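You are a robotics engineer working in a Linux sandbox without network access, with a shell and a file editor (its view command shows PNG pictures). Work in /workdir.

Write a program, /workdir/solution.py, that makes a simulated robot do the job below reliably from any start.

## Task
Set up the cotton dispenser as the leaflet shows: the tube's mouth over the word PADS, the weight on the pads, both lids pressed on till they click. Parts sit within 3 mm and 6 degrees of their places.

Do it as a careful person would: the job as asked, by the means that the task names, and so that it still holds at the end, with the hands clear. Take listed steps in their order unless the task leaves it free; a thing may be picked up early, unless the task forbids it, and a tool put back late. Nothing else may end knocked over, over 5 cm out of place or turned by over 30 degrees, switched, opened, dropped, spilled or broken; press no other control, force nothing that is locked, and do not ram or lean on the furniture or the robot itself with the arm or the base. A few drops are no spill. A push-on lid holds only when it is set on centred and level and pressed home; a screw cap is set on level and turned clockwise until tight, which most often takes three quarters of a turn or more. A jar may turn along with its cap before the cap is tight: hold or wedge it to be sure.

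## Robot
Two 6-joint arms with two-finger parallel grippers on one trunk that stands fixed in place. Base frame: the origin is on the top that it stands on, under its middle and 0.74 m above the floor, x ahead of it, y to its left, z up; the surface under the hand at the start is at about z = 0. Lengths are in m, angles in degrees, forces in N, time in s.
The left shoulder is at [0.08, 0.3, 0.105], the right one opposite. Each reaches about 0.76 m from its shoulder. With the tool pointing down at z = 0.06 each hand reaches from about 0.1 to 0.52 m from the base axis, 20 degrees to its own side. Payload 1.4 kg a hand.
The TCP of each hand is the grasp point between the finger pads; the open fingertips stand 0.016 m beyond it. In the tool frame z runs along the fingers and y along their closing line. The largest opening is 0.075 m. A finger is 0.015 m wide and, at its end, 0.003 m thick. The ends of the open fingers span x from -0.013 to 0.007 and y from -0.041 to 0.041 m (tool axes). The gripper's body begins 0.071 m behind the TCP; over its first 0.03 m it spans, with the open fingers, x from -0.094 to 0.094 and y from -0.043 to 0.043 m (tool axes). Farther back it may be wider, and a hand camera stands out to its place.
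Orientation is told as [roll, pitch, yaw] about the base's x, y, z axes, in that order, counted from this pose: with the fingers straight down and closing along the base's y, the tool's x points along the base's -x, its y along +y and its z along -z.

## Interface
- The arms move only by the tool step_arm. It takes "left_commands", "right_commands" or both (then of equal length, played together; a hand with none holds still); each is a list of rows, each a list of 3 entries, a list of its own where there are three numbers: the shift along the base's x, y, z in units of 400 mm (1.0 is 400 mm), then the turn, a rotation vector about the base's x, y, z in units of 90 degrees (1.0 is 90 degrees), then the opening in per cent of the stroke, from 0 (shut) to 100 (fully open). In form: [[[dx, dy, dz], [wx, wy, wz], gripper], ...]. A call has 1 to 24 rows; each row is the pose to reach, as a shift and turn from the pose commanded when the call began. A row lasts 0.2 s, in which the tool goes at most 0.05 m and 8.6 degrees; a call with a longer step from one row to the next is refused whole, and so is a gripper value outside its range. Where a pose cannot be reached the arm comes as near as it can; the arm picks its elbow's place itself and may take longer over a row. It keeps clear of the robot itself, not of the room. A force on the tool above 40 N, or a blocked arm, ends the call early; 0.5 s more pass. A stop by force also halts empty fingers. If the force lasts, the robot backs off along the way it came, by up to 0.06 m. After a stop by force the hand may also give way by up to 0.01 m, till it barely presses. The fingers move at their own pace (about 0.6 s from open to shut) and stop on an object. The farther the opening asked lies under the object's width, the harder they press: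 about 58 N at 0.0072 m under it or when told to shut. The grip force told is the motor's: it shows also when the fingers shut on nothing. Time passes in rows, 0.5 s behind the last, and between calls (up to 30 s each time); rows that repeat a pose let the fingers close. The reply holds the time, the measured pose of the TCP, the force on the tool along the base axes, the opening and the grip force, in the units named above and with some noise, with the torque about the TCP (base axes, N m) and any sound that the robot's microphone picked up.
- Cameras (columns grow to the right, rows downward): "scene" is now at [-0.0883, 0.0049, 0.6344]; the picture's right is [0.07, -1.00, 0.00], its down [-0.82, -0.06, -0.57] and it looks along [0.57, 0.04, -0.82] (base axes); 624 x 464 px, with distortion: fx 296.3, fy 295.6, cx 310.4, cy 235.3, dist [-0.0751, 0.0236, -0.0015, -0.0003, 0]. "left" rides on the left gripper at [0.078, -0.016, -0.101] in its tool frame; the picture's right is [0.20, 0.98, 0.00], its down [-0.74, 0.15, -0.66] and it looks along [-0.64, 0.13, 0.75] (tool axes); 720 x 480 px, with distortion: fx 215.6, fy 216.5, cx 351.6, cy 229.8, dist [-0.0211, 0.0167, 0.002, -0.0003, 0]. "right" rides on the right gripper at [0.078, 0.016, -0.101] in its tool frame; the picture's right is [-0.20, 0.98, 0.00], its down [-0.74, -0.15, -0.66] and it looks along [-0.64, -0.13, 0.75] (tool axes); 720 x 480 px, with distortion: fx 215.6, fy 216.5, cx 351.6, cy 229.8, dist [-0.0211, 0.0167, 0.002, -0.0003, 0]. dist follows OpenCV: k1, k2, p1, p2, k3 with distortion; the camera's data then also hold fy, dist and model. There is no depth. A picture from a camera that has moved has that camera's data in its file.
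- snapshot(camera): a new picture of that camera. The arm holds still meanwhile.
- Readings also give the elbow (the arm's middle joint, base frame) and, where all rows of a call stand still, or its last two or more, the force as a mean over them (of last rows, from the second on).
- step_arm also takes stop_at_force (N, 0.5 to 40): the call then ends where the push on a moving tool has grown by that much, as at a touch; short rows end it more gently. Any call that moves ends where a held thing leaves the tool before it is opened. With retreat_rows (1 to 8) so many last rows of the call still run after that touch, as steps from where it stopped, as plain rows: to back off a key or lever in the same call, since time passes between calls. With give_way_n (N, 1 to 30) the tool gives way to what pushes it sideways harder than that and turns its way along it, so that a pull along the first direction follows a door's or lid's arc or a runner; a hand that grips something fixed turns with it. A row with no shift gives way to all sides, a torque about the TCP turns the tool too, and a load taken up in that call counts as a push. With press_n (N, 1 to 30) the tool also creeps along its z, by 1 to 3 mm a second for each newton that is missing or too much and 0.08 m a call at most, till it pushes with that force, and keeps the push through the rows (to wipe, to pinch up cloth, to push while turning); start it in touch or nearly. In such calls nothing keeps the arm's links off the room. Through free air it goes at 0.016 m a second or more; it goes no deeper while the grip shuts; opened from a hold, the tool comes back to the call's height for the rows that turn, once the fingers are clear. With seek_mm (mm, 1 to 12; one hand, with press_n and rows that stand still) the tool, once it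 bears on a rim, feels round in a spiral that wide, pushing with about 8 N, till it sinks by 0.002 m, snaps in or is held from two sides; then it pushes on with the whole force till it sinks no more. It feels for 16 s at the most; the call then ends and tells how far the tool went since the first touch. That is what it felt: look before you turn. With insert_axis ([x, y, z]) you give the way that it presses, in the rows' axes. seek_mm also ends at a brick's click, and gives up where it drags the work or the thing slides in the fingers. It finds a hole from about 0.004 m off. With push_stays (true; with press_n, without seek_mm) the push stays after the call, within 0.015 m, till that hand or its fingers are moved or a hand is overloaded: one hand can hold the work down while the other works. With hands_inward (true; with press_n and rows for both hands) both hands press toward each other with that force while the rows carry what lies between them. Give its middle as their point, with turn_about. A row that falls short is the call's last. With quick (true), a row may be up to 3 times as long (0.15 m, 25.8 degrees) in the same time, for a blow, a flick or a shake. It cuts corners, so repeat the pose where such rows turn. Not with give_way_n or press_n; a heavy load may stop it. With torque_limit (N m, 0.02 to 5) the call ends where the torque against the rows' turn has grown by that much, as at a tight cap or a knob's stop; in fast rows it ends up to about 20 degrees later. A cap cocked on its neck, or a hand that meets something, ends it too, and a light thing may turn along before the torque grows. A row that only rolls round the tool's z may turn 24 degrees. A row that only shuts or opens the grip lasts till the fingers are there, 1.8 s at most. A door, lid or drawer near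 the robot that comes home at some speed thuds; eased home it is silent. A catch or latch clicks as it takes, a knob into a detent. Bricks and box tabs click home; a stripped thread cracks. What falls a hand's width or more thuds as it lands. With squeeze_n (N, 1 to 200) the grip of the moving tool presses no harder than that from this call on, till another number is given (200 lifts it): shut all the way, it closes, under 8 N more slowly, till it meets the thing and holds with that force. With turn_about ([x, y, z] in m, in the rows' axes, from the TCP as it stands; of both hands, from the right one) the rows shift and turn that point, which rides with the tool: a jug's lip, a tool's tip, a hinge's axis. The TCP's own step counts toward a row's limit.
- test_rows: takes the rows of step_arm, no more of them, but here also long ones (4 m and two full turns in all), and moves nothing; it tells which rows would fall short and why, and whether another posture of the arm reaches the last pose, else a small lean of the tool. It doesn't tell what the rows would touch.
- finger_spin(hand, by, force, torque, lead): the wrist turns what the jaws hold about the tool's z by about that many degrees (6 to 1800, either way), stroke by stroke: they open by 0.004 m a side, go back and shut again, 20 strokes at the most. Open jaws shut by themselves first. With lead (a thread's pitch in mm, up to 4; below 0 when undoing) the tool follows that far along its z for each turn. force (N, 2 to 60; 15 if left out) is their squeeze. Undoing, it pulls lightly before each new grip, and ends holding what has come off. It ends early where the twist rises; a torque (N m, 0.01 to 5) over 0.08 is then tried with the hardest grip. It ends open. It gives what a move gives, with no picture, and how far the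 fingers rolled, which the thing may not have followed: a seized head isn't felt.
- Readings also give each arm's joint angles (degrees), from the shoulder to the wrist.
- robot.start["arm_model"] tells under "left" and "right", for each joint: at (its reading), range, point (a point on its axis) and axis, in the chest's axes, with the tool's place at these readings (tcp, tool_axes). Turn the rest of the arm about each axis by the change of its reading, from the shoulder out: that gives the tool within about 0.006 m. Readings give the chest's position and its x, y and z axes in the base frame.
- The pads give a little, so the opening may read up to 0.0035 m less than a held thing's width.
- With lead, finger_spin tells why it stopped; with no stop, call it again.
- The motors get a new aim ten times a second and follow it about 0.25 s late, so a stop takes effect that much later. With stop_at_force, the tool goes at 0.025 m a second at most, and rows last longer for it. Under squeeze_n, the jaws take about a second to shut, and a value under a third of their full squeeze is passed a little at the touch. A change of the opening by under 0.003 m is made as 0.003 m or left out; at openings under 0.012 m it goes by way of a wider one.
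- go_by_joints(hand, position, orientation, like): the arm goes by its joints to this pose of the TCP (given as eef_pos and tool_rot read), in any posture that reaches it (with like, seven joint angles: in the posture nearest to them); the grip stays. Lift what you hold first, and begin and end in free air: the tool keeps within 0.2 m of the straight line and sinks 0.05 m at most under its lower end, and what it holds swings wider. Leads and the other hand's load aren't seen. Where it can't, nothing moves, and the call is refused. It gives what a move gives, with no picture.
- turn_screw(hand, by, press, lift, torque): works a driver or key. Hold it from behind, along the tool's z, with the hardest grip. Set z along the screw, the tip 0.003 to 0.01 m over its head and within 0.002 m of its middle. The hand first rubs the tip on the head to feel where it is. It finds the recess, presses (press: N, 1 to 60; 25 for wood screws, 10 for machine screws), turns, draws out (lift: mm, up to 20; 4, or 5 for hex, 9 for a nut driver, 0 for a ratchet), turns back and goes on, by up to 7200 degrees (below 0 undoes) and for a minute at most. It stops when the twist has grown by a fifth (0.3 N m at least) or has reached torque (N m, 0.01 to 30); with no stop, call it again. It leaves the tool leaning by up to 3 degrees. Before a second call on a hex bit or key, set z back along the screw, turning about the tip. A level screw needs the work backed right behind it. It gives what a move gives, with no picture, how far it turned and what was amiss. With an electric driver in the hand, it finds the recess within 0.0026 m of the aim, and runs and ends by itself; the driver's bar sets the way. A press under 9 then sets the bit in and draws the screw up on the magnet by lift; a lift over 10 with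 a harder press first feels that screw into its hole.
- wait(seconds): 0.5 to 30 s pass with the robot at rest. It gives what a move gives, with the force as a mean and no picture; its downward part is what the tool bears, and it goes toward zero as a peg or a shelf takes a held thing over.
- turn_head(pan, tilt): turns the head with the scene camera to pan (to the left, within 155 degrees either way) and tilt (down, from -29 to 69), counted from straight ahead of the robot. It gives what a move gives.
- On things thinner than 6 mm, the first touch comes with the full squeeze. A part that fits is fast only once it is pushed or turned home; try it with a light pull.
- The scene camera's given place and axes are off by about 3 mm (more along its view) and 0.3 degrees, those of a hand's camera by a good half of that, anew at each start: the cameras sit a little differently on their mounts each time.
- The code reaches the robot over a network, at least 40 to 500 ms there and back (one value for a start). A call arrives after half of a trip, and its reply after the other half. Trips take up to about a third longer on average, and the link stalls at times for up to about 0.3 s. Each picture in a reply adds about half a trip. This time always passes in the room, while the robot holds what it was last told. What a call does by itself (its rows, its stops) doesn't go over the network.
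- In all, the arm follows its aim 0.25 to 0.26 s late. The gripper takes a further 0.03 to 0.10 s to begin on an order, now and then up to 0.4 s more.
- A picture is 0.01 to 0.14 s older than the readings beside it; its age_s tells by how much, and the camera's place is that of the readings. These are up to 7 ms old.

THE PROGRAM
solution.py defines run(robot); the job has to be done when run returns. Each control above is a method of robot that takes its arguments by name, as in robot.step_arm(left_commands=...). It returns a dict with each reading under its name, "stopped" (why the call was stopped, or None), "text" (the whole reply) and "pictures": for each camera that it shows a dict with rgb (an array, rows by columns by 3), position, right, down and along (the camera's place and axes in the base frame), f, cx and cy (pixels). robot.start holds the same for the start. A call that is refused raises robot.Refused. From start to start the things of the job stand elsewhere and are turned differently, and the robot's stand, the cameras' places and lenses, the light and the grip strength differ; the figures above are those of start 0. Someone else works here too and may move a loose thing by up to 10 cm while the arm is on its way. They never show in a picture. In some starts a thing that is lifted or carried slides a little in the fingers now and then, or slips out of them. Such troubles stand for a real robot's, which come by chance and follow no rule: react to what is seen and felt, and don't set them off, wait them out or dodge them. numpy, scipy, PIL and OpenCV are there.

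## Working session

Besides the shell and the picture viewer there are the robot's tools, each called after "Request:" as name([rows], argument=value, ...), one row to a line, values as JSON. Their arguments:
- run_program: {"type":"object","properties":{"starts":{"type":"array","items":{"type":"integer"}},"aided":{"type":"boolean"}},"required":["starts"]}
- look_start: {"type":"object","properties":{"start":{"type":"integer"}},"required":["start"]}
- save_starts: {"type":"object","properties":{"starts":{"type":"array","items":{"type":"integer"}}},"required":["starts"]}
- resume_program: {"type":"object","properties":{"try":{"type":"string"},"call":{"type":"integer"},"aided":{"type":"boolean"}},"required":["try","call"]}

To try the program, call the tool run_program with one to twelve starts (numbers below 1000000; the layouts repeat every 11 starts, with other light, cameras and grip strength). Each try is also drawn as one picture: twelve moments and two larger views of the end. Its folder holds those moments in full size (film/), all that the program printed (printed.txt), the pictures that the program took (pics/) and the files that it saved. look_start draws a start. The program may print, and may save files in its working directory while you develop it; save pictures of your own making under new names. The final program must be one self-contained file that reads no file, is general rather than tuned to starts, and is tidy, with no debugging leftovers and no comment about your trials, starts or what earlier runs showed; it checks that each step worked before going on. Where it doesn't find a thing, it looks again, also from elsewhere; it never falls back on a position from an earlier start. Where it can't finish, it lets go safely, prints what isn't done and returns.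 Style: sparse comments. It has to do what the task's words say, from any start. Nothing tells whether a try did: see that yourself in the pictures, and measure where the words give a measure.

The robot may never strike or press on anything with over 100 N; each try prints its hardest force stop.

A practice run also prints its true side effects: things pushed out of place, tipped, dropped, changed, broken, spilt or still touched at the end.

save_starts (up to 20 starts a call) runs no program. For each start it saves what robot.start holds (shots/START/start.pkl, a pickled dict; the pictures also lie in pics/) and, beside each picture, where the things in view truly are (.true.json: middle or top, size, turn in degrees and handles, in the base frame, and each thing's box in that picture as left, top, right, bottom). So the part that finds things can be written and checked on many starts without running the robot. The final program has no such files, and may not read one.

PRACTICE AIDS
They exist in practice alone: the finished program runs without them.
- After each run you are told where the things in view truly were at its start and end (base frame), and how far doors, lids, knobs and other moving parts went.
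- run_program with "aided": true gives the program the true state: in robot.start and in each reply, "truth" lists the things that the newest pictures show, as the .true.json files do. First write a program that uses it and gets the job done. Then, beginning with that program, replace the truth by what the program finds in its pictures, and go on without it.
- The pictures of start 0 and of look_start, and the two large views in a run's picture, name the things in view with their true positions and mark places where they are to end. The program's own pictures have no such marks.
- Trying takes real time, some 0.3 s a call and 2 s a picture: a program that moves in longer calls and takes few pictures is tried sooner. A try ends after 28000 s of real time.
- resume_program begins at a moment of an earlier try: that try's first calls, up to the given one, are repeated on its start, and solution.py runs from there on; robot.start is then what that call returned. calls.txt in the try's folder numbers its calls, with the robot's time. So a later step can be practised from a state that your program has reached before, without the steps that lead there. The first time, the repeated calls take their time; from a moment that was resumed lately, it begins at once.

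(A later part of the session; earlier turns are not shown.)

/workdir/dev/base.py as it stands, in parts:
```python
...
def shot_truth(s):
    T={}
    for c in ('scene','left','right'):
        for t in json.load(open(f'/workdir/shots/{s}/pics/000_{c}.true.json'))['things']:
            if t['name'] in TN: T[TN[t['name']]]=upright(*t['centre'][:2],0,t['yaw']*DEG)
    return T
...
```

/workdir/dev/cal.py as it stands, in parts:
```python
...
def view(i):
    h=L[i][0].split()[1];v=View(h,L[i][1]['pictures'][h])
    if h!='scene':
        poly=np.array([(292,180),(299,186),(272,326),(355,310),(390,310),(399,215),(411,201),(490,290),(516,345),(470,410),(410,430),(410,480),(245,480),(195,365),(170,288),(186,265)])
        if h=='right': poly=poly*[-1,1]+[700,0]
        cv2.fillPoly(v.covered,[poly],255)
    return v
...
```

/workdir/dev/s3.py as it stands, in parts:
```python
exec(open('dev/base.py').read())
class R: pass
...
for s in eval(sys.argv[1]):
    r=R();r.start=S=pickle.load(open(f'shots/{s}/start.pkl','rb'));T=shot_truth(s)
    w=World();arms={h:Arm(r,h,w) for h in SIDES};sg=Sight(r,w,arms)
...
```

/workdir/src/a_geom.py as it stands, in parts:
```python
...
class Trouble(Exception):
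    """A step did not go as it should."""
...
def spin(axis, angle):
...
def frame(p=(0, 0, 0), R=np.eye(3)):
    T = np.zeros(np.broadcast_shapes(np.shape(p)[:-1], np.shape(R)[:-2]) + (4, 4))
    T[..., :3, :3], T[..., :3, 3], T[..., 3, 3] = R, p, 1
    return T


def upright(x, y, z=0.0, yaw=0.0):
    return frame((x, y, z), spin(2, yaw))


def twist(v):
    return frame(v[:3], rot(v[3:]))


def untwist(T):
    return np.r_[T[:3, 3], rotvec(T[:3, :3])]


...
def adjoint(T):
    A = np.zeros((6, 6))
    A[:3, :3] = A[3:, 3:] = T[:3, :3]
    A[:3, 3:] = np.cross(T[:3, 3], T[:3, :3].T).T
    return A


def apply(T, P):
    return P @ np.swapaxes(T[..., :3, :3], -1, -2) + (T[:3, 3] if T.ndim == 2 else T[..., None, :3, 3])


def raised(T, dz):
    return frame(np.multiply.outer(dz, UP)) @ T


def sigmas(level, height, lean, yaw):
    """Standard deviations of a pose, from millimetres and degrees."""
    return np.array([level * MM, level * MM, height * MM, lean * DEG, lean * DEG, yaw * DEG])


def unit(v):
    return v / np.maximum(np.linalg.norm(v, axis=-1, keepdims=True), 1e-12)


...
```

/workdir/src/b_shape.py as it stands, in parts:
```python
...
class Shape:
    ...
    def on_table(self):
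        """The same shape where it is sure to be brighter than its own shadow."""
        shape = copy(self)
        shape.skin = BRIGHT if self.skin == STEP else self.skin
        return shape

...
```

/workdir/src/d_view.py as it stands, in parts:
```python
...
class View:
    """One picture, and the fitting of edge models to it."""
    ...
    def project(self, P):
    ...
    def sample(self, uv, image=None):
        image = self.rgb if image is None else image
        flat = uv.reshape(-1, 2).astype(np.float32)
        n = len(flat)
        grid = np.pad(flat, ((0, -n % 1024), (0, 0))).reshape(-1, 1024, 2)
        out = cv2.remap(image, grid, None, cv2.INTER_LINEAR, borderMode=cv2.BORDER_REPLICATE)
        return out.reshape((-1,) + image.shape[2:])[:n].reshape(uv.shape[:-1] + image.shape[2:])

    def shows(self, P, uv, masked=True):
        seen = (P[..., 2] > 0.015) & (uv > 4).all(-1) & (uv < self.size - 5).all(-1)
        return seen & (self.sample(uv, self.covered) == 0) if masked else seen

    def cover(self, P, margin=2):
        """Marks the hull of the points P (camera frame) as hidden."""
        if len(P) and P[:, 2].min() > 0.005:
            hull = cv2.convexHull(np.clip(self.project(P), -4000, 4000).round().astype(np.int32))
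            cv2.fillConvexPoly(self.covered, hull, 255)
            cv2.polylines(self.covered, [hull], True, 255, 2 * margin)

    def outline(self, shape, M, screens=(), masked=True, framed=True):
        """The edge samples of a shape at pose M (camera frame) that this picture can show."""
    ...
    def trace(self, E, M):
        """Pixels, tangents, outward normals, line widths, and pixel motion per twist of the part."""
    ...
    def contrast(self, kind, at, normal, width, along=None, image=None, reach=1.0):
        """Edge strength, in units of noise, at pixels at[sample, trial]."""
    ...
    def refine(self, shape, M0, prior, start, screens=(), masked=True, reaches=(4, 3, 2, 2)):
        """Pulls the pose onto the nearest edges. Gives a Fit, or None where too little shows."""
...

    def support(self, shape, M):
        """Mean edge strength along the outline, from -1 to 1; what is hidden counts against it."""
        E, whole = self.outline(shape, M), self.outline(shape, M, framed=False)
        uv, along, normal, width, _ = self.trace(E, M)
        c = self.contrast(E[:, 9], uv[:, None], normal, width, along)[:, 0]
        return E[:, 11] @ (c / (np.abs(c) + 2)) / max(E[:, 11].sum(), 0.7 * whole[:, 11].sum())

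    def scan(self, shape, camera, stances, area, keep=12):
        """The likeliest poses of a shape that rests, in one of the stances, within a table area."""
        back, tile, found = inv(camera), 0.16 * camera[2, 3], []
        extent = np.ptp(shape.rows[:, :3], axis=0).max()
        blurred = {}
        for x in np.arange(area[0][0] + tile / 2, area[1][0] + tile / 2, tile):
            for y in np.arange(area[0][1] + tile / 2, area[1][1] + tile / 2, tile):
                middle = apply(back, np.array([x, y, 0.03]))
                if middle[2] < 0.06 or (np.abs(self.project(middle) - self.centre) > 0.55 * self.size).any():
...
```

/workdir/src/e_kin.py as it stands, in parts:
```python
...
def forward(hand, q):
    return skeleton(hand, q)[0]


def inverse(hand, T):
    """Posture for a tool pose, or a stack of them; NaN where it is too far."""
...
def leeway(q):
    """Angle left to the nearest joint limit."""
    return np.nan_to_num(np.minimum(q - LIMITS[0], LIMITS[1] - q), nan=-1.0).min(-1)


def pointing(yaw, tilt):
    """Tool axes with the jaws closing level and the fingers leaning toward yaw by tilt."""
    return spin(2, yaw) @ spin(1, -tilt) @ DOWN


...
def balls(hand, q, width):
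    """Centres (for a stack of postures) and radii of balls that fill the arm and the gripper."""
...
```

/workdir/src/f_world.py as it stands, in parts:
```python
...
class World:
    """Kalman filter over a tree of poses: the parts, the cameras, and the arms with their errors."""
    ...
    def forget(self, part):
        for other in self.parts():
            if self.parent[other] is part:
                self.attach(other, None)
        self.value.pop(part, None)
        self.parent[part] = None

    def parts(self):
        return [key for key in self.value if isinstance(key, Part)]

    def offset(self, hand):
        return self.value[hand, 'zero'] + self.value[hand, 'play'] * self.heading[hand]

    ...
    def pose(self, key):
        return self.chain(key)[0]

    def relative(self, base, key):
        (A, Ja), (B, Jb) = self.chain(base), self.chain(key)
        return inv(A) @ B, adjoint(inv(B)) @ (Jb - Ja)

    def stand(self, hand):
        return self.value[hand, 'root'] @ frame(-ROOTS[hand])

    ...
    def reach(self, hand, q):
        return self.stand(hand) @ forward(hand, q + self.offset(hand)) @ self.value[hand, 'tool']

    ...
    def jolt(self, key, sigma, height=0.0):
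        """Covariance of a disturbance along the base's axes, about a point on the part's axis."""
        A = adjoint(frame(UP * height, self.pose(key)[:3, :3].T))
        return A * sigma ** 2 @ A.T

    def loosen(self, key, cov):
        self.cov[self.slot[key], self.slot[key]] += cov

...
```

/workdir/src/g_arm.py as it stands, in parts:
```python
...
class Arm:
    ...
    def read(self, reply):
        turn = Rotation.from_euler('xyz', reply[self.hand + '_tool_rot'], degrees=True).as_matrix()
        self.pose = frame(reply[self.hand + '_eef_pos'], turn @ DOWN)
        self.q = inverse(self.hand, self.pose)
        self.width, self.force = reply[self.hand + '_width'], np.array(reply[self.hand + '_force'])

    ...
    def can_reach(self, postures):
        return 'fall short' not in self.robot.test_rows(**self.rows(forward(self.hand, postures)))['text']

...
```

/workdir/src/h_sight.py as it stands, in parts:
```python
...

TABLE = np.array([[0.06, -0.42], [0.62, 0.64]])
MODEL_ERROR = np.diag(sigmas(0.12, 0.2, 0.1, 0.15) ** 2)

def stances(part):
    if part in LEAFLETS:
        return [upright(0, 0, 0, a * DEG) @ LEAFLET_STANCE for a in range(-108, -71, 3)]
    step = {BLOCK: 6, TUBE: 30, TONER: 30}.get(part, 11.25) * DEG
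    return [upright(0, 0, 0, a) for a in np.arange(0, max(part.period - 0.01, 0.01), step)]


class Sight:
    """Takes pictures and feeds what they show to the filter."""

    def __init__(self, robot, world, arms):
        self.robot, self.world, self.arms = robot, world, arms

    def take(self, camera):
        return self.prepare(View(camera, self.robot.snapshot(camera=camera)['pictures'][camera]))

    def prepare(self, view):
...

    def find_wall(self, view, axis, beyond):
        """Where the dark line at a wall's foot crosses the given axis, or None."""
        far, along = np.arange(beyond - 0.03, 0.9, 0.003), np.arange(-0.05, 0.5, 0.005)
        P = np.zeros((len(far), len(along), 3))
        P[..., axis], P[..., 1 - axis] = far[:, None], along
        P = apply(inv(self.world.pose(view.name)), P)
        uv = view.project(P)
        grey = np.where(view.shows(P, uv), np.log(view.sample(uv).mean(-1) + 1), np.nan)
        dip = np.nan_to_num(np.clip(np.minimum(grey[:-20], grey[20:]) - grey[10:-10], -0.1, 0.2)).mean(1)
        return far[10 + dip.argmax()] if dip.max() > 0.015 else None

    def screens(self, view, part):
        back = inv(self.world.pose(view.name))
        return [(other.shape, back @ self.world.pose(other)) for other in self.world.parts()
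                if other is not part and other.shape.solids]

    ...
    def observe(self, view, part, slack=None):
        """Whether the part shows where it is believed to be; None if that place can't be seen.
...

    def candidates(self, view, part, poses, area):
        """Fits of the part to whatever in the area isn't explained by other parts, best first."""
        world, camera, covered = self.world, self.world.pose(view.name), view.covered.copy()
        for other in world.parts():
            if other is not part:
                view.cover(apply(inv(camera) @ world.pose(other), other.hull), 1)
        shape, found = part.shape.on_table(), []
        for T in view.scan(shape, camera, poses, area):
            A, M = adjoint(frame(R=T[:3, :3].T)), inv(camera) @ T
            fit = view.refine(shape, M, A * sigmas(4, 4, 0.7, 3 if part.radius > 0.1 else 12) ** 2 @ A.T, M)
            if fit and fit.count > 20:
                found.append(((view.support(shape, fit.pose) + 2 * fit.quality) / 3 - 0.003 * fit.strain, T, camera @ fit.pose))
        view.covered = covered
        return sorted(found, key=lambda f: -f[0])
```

View /workdir/v/a.png

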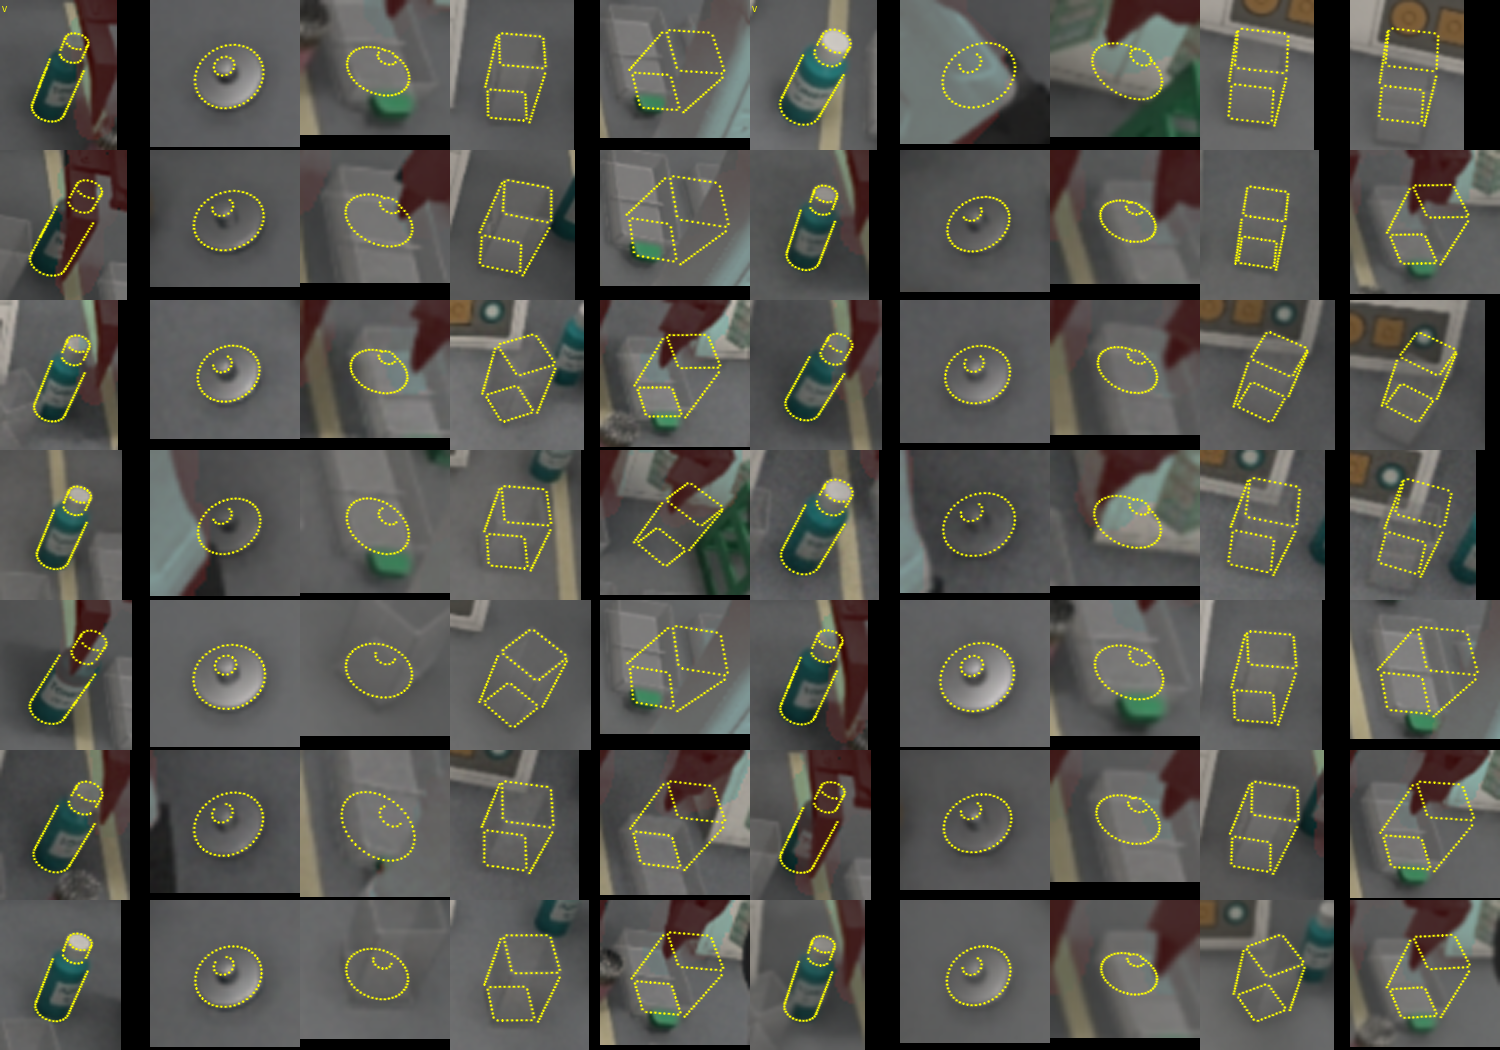

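```bash
cd /workdir && python - <<'E'
s=open('src/d_view.py').read()
a=s.index("    def support(");b=s.index("    def scan(")
s=s[:a]+'''    def support(self, shape, M):
        """Summed edge strength along the outline; each sample gives from -1 to 1 times its weight."""
        E = self.outline(shape, M)
        if not len(E):
            return 0.0
        uv, along, normal, width, _ = self.trace(E, M)
        c = self.contrast(E[:, 9], uv[:, None], normal, width, along)[:, 0]
        return E[:, 11] @ (c / (np.abs(c) + 2))

'''+s[b:]
open('src/d_view.py','w').write(s)
s=open('src/h_sight.py').read()
a=s.index("    def find_wall(");b=s.index("    def screens(")
s=s[:a]+'''    def find_line(self, view, axis, span, mix, half):
        """Where a line on the table that stands out in the colour mix crosses an axis, or None."""
        far, along = np.arange(*span, 0.003), np.arange(-0.05, 0.55, 0.005)
        P = np.zeros((len(far), len(along), 3))
        P[..., axis], P[..., 1 - axis] = far[:, None], along
        P = apply(inv(self.world.pose(view.name)), P)
        uv = view.project(P)
        tone = np.where(view.shows(P, uv), np.log(view.sample(uv) + 1) @ mix, np.nan)
        ridge = tone[half:-half] - np.maximum(tone[:-2 * half], tone[2 * half:])
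        ridge = np.nan_to_num(ridge.clip(-0.1, 0.15)).mean(1)
        return far[half + ridge.argmax()] if ridge.max() > 0.015 else None

'''+s[b:]
a=s.index("    def candidates(")
s=s[:a]+'''    def candidates(self, view, part, poses, area):
        """Scores and poses of the part's fits to what other parts don't explain, best first."""
        world, camera, covered = self.world, self.world.pose(view.name), view.covered.copy()
        for other in world.parts():
            if other is not part:
                view.cover(apply(inv(camera) @ world.pose(other), other.hull), 1)
        shape, found = part.shape.on_table(), []
        for T in view.scan(shape, camera, poses, area):
            A, M = adjoint(frame(R=T[:3, :3].T)), inv(camera) @ T
            fit = view.refine(shape, M, A * sigmas(4, 4, 0.7, 3 if part.radius > 0.1 else 12) ** 2 @ A.T, M)
            if fit and fit.count > 20:
                seen, whole = (view.outline(shape, fit.pose, framed=f)[:, 11].sum() + 1 for f in (True, False))
                score = (view.support(shape, fit.pose) + 2 * fit.quality * seen) / 3 / max(seen, 0.7 * whole)
                found.append((score - 0.003 * fit.strain, T))
        view.covered = covered
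        return sorted(found, key=lambda f: -f[0])

    def face(self, view, part):
        """Tries a round part at all turns, and takes the one at which its front fits best."""
        M, _ = self.world.relative(view.name, part)
        turns = upright(0, 0, 0, np.arange(0, 360, 6) * DEG)
        support = [view.support(part.shape, M @ turn) for turn in turns]
        if max(support) > max(support[-1:] + support[:2]) + 2:
            self.world.put(part, self.world.pose(part) @ turns[np.argmax(support)], np.zeros(6))
            self.world.loosen(part, self.world.jolt(part, RESTING))
            self.observe(view, part)

    def search(self, view, part, area, shunned=()):
        """Looks for the part on the table, and enters it if it is found."""
        self.world.forget(part)
        for score, T in self.candidates(view, part, stances(part), area):
            if score > part.proof - 0.05 and all(np.linalg.norm(T[:2, 3] - spot) > 0.012 for spot in shunned):
                self.world.put(part, T, np.zeros(6))
                self.world.loosen(part, self.world.jolt(part, sigmas(10, 5, 2, 3) if part in LEAFLETS else RESTING))
                if self.observe(view, part):
                    if part in (TUBE, TONER):
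                        self.face(view, part)
                    return True
                self.world.forget(part)
        return False


'''
s=s.replace("TABLE = np.array([[0.06, -0.42], [0.62, 0.64]])\n","RESTING = sigmas(10, 0.25, 0.1, 12)\n")
open('src/h_sight.py','w').write(s)
E
cat > src/i_plan.py <<'E'
# ---------------------------------------------------------------- planning

YAWS = np.arange(0, 360, 7.5) * DEG
TILTS = np.arange(-10, 61, 5) * DEG
ATTITUDES = pointing(YAWS[None, :], TILTS[:, None])


def grasps(part):
    """Tool poses in the part's frame, by tilt and yaw, with the finger pads on its axis."""
    height = part.tip + (6 * np.cos(TILTS) + 5.5 * np.abs(np.sin(TILTS))) * MM
    return frame(UP * height[:, None, None] - ATTITUDES[..., 2] * 10 * MM, ATTITUDES)


def gape(part):
    return min(part.width + 24 * MM, STROKE)


def sunk(part):
    """Height of the part's foot in its home when the fingers let go; wide grips can't follow it in."""
    return max(part.seat[2, 3], part.entry + 3 * MM - part.tip if part in (PADS, BUDS) else 0)


def depth_into(body, P):
    """Signed distance of points from a part's solids."""
    best = np.inf
    for hx, hy, z0, z1 in body:
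        x, y, z = np.abs(P[..., 0]), np.abs(P[..., 1]), np.abs(P[..., 2] - (z0 + z1) / 2) - (z1 - z0) / 2
        d = np.array([x - hx, y - hy, z] if hy else [np.hypot(x, y) - hx, z])
        best = np.minimum(best, np.linalg.norm(d.clip(0), axis=0) + np.minimum(d.max(0), 0))
    return best


class Planner:
    """Chooses postures and ways that keep clear of everything known."""

    def __init__(self, world, arms):
        self.world, self.arms, self.wall = world, arms, 0.9

    def clearance(self, hand, q, width, ignore=(), load=None):
        """Least distance for each posture; load holds the points of a carried part in the tool frame."""
        world = self.world
        P, radii = balls(hand, q + world.offset(hand), width)
        P = apply(world.stand(hand), P)
        if load is not None:
            P, radii = np.concatenate([apply(world.reach(hand, q), load), P], 1), np.r_[np.zeros(len(load)), radii]
        gaps = [P[..., 2] + 0.01, self.wall - P[..., 1], np.hypot(P[..., 0], P[..., 1]) - 0.045]
        for part in world.parts():
            if part not in ignore and world.parent[part] != (hand, 'tool'):
                gaps.append(depth_into(part.body, apply(inv(world.pose(part)), P)))
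        for other in self.arms.values():
            if other.hand != hand:
                centres, sizes = balls(other.hand, other.q[None], other.width)
                gaps += [np.linalg.norm(P - c, axis=-1) - r - 0.02 for c, r in zip(centres[0, ::3], sizes[::3])]
        return (np.min(gaps, 0) - radii).min(1)

    def cost(self, hand, poses, width, ignore=(), lifts=(0,)):
        """How awkward each tool pose is, with the ways straight up from it; inf if it won't do."""
        q = self.world.aim(hand, raised(poses.reshape(-1, 4, 4), np.array(lifts)[:, None]))
        slack = leeway(q).min(0)
        able = slack > 2.5 * DEG
        cost = np.full(len(slack), np.inf)
        if able.any():
            gap = np.min([self.clearance(hand, level[able], width, ignore) for level in q], 0)
            eye = apply(forward(hand, q[0, able]), self.world.told[hand][None, :3, 3])[:, 0] - ROOTS[hand]
            cost[able] = (((q[0, able, 4:] / [50 * DEG, 70 * DEG]) ** 2).sum(1)
                          + ((10 * DEG - slack[able]).clip(0) / (3.5 * DEG)) ** 2
                          + ((0.1 - np.hypot(eye[:, 0], eye[:, 1])).clip(0) / 0.015) ** 2
                          + np.where(gap > 2 * MM, ((0.022 - gap).clip(0) / 0.005) ** 2, np.inf))
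        return cost.reshape(poses.shape[:-2])

    def first_able(self, options):
        """The cheapest of (cost, hand, tool poses, result) that the robot itself says it can reach."""
        for cost, hand, poses, result in sorted(options, key=lambda option: option[0])[:30]:
            if np.isfinite(cost) and self.arms[hand].can_reach(self.world.aim(hand, np.array(poses))):
                return self.arms[hand], result
        return None

    def transfers(self, part, start, goal, rise):
        """Options to take the part from start to goal, coming down by rise; they give grasp and turn."""
        G, clear = grasps(part), part.height - part.tip + 0.025
        step = max(1, round(part.period / YAWS[1]))
        bias = ((TILTS - 15 * DEG) / (12 * DEG if part is WEIGHT else 20 * DEG)) ** 2
        options = []
        for hand in self.arms:
            take = self.cost(hand, start @ G, gape(part), [part], (0, clear / 2, clear))
            give = self.cost(hand, goal @ G, part.width + 8 * MM, [part] + [part.home] * (part.home is not BLOCK),
                             (0, clear / 2, max(rise, clear)))
            for t, k in product(range(len(TILTS)), range(step if part.period != 90 * DEG else 1)):
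                j = k + step * give[t, k::step].argmin()
                for i in k + step * np.argsort(take[t, k::step])[:6]:
                    poses = [raised(start @ G[t, i], clear), start @ G[t, i], goal @ G[t, j]]
                    options.append((bias[t] + take[t, i] + give[t, j], hand, poses, (G[t, i], YAWS[j] - YAWS[i])))
        return options

    def best(self, hands, poses, width, ignore=(), lifts=(0,), bias=lambda hand: 0):
        """The handiest arm and pose among the tool poses, or None."""
        options = []
        for hand in hands:
            cost = (self.cost(hand, poses, width, ignore, lifts) + bias(hand)).ravel()
            options += [(cost[i], hand, [T], T) for i in np.argsort(cost)[:30] for T in [poses.reshape(-1, 4, 4)[i]]]
        return self.first_able(options)

    def viewpoint(self, hands, point, height):
        """An arm and a pose at the given height from which its camera sees the point."""
        poses = frame(point - ATTITUDES[..., 2] * ((height - point[2]) / np.cos(TILTS))[:, None, None], ATTITUDES)
        return self.best(hands, poses, STROKE, bias=lambda hand: ((TILTS[:, None] - 10 * DEG) / (20 * DEG)) ** 2)

    def line(self, arm, T):
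        """Postures along the straight way to a tool pose."""
        start = self.world.pose(arm.tool)
        way = untwist(inv(start) @ T)
        path = self.world.aim(arm.hand, np.array([start @ twist(way * t) for t in np.linspace(0.125, 1, 8)]))
        if leeway(path).min() < min(0.0, leeway(arm.q) - DEG):
            raise Trouble(f'the {arm.hand} arm has no straight way to its goal')
        return path

    def via(self, hand, q, height, band):
        """A posture like q with the tool at the given height, drawn into a band round the shoulder."""
        T = forward(hand, q)
        out = (T[:3, 3] - ROOTS[hand]) * [1, 1, 0]
        point = ROOTS[hand] * [1, 1, 0] + unit(out) * np.clip(np.linalg.norm(out), *band) + UP * height
        leans = spin(2, q[0]) @ spin(1, -np.arange(0, 60, 2) * DEG) @ spin(2, -q[0])
        postures = inverse(hand, frame(point, leans @ T[:3, :3]))
        able = leeway(postures) > 4 * DEG
        return postures[able.argmax()] if able.any() else q

    def route(self, arm, goal):
        """Postures along a way to the goal posture."""
        world, hand = self.world, arm.hand
        load = next((apply(world.value[p], p.hull) for p in world.parts() if world.parent[p] == arm.tool), None)
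        heights = forward(hand, np.array([arm.q, goal]))[:, 2, 3]
        ways = [[arm.q, goal]]
        for rise, band in product((0.02, 0.05, 0.08, 0.12, 0.16, 0.21), ((0, 1), (0.22, 0.4), (0.25, 0.3))):
            stops = [self.via(hand, q, max(z, heights.min() + rise), band) for q, z in zip(ways[0], heights)]
            ways.append([arm.q, *stops, goal])
        rated = []
        for stops in ways:
            path = np.vstack([np.linspace(a, b, int(np.abs(b - a).max() / (2.5 * DEG)) + 2)[1:]
                              for a, b in zip(stops, stops[1:])])
            T = world.reach(hand, path)
            low = apply(T, TIP[None] if load is None else load)[..., 2].min(1)
            gap = self.clearance(hand, path, max(arm.width, arm.opening), load=load)
            length = np.linalg.norm(np.diff(T[:, :3, 3], axis=0), axis=1).sum()
            if gap.min() > min(0.006, gap[0] - 0.002, gap[-1] - 0.002):
                risk = 300 * ((0.035 - gap).clip(0) ** 2).sum() + 50 * ((0.05 - low).clip(0) ** 2).sum()
                rated.append((length + risk, path))
        for _, path in sorted(rated, key=lambda way: way[0])[:8]:
            if arm.can_reach(path[::-(len(path) // 8 + 1)][::-1]):
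                return path
        raise Trouble(f'the {hand} arm finds no free way')


E
cat > dev/p1.py <<'E'
exec(open('dev/base.py').read())
class R: pass
def layout(s):
    r=R();r.start=S=pickle.load(open(f'shots/{s}/start.pkl','rb'));T=shot_truth(s)
    if s+11<20:T={**shot_truth(s+11),**T}
    w=World();arms={h:Arm(r,h,w) for h in SIDES};sg=Sight(r,w,arms);pl=Planner(w,arms)
    v=sg.prepare(View('scene',S['pictures']['scene']))
    pl.wall=sg.find_line(v,1,(.39,.9),-MIXES[BRIGHT],10);tape=sg.find_line(v,1,(-.6,0),MIXES[BAMBOO],6)
    for p in T: w.put(p,T[p] if p not in LEAFLETS else T[p]@frame((0,-.024,0))@LEAFLET_STANCE,sigmas(1,1,1,1))
    for a in arms.values(): a.q=np.array([0,-40,15,-60,0,0])*DEG;a.can_reach=lambda q:True
    return w,arms,pl,T,tape
if __name__=='__main__':
  for s in range(11):
    w,arms,pl,T,tape=layout(s);out=[];t0=time.time()
    for p in STEPS:
        goal=w.pose(p.home)@p.seat
        if p in T:
            o=min(pl.transfers(p,T[p],raised(goal,sunk(p)-p.seat[2,3]),p.entry-sunk(p)+.015),key=lambda o:o[0])
            q=w.aim(o[1],np.array(o[2]))
            out.append('%s %s%4.1f t%2d %3d %3d'%(p.name[:3],o[1][0],o[0],round(np.arccos(-o[2][0][2,2])/DEG),*np.nan_to_num(q[1:,5]/DEG)))
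        w.put(p,p.seat,sigmas(1,1,1,1),p.home)
    print(s,'%.2f %.2f'%(pl.wall,tape),'|'.join(out))
print(time.time()-t0)
E
python dev/p1.py
```

```text
0 0.49 -0.31 tub l 0.7 t15  38 -38|pad l 0.2 t20  24  -1|wei l 4.6 t15  33  -1|rou l 0.7 t15  48  -1|jar r 0.7 t30 -16   4|bud r 0.6 t30   0  -2|squ l 0.5 t20 -15   2|ton r 3.4 t30  60 -48
1 0.49 -0.30 tub l 0.1 t15  10 -16|pad l 0.1 t20   1  -1|wei l 4.4 t15  14  -1|rou l 0.1 t20  15  -1|jar r 0.5 t25 -14  21|bud r 0.6 t30  -3   6|squ l 1.2 t25 -42  16|ton r 2.6 t25  48 -35
2 0.49 -0.32 tub l 0.0 t15   5  -3|pad l 0.2 t20 -26   3|wei l 4.7 t15  41   3|rou l 0.4 t15  34   3|jar r 3.2 t40   2  70|bud r 1.5 t35  -1  34|squ l 0.8 t15 -30 -20|ton r 1.4 t25  43  34
3 0.60 -0.21 tub l 0.2 t15  21 -15|pad l 0.8 t20  56   0|wei l 4.7 t15  41   0|jar r 4.7 t45  77  27|bud l 0.8 t20   1 -48|squ l 0.7 t15 -26  19|ton r 1.5 t30  54   4
4 0.49 -0.31 tub l 0.0 t15  -1   1|pad l 0.2 t20 -20   1|wei l 4.5 t15  23   1|rou l 0.1 t15   9   1|jar r 5.1 t50  22  63|bud l 0.2 t20   0 -21|squ l 0.8 t15 -13 -35|ton r 1.6 t25  29  14
5 0.50 -0.31 tub l 0.1 t15   9 -15|pad l 0.1 t20  -2   0|wei l 4.9 t15  50   0|jar r 0.6 t25 -26  25|bud r 0.6 t30  -1   3|squ l 0.7 t15 -12  25|ton r 2.1 t20  66 -15
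6 0.48 -0.31 tub l 0.1 t15  16 -15|pad l 2.4 t35  69   0|wei l 4.7 t15  41   0|rou l 0.2 t20  19   0|jar r 0.9 t30 -15  30|bud r 0.6 t30   0   8|squ l 0.6 t15   9  23|ton r 2.6 t25  53 -24
7 0.64 -0.16 tub l 0.0 t15   8  -2|pad l 0.3 t20   0  -2|wei l 4.9 t15  48  -2|rou l 0.1 t20   0  -2|jar r 3.0 t45 -37   9|bud r 3.1 t50   2  -2|squ l 0.5 t15  -1   1|ton r 1.2 t35  21  -9
8 0.49 -0.31 tub l 0.3 t15 -23  24|pad l 0.1 t20 -17   2|wei l 4.4 t15   9   2|rou l 0.6 t15  49   2|jar r 2.6 t35 -32  63|bud r 1.1 t30   3  38|squ l 0.8 t25   7 -22|ton r 1.4 t25  48  29
9 0.50 -0.31 tub l 0.0 t15  -1  -5|pad l 0.3 t20 -31   1|wei l 4.4 t15  19   1|rou l 0.7 t15  46   1|jar r 2.4 t35  41  48|bud l 1.1 t30   0 -43|squ l 1.2 t15 -35  39|ton r 1.4 t25  53  16
10 0.54 -0.27 tub l 0.0 t15 -11   8|pad l 0.1 t20   0   1|wei l 4.7 t15  31   1|rou l 0.0 t15   8   1|jar r 1.0 t20  56  24|bud r 1.4 t25 -58   9|squ l 0.8 t15  17  35|ton r 1.7 t25  65  -9
0.9848835468292236
```

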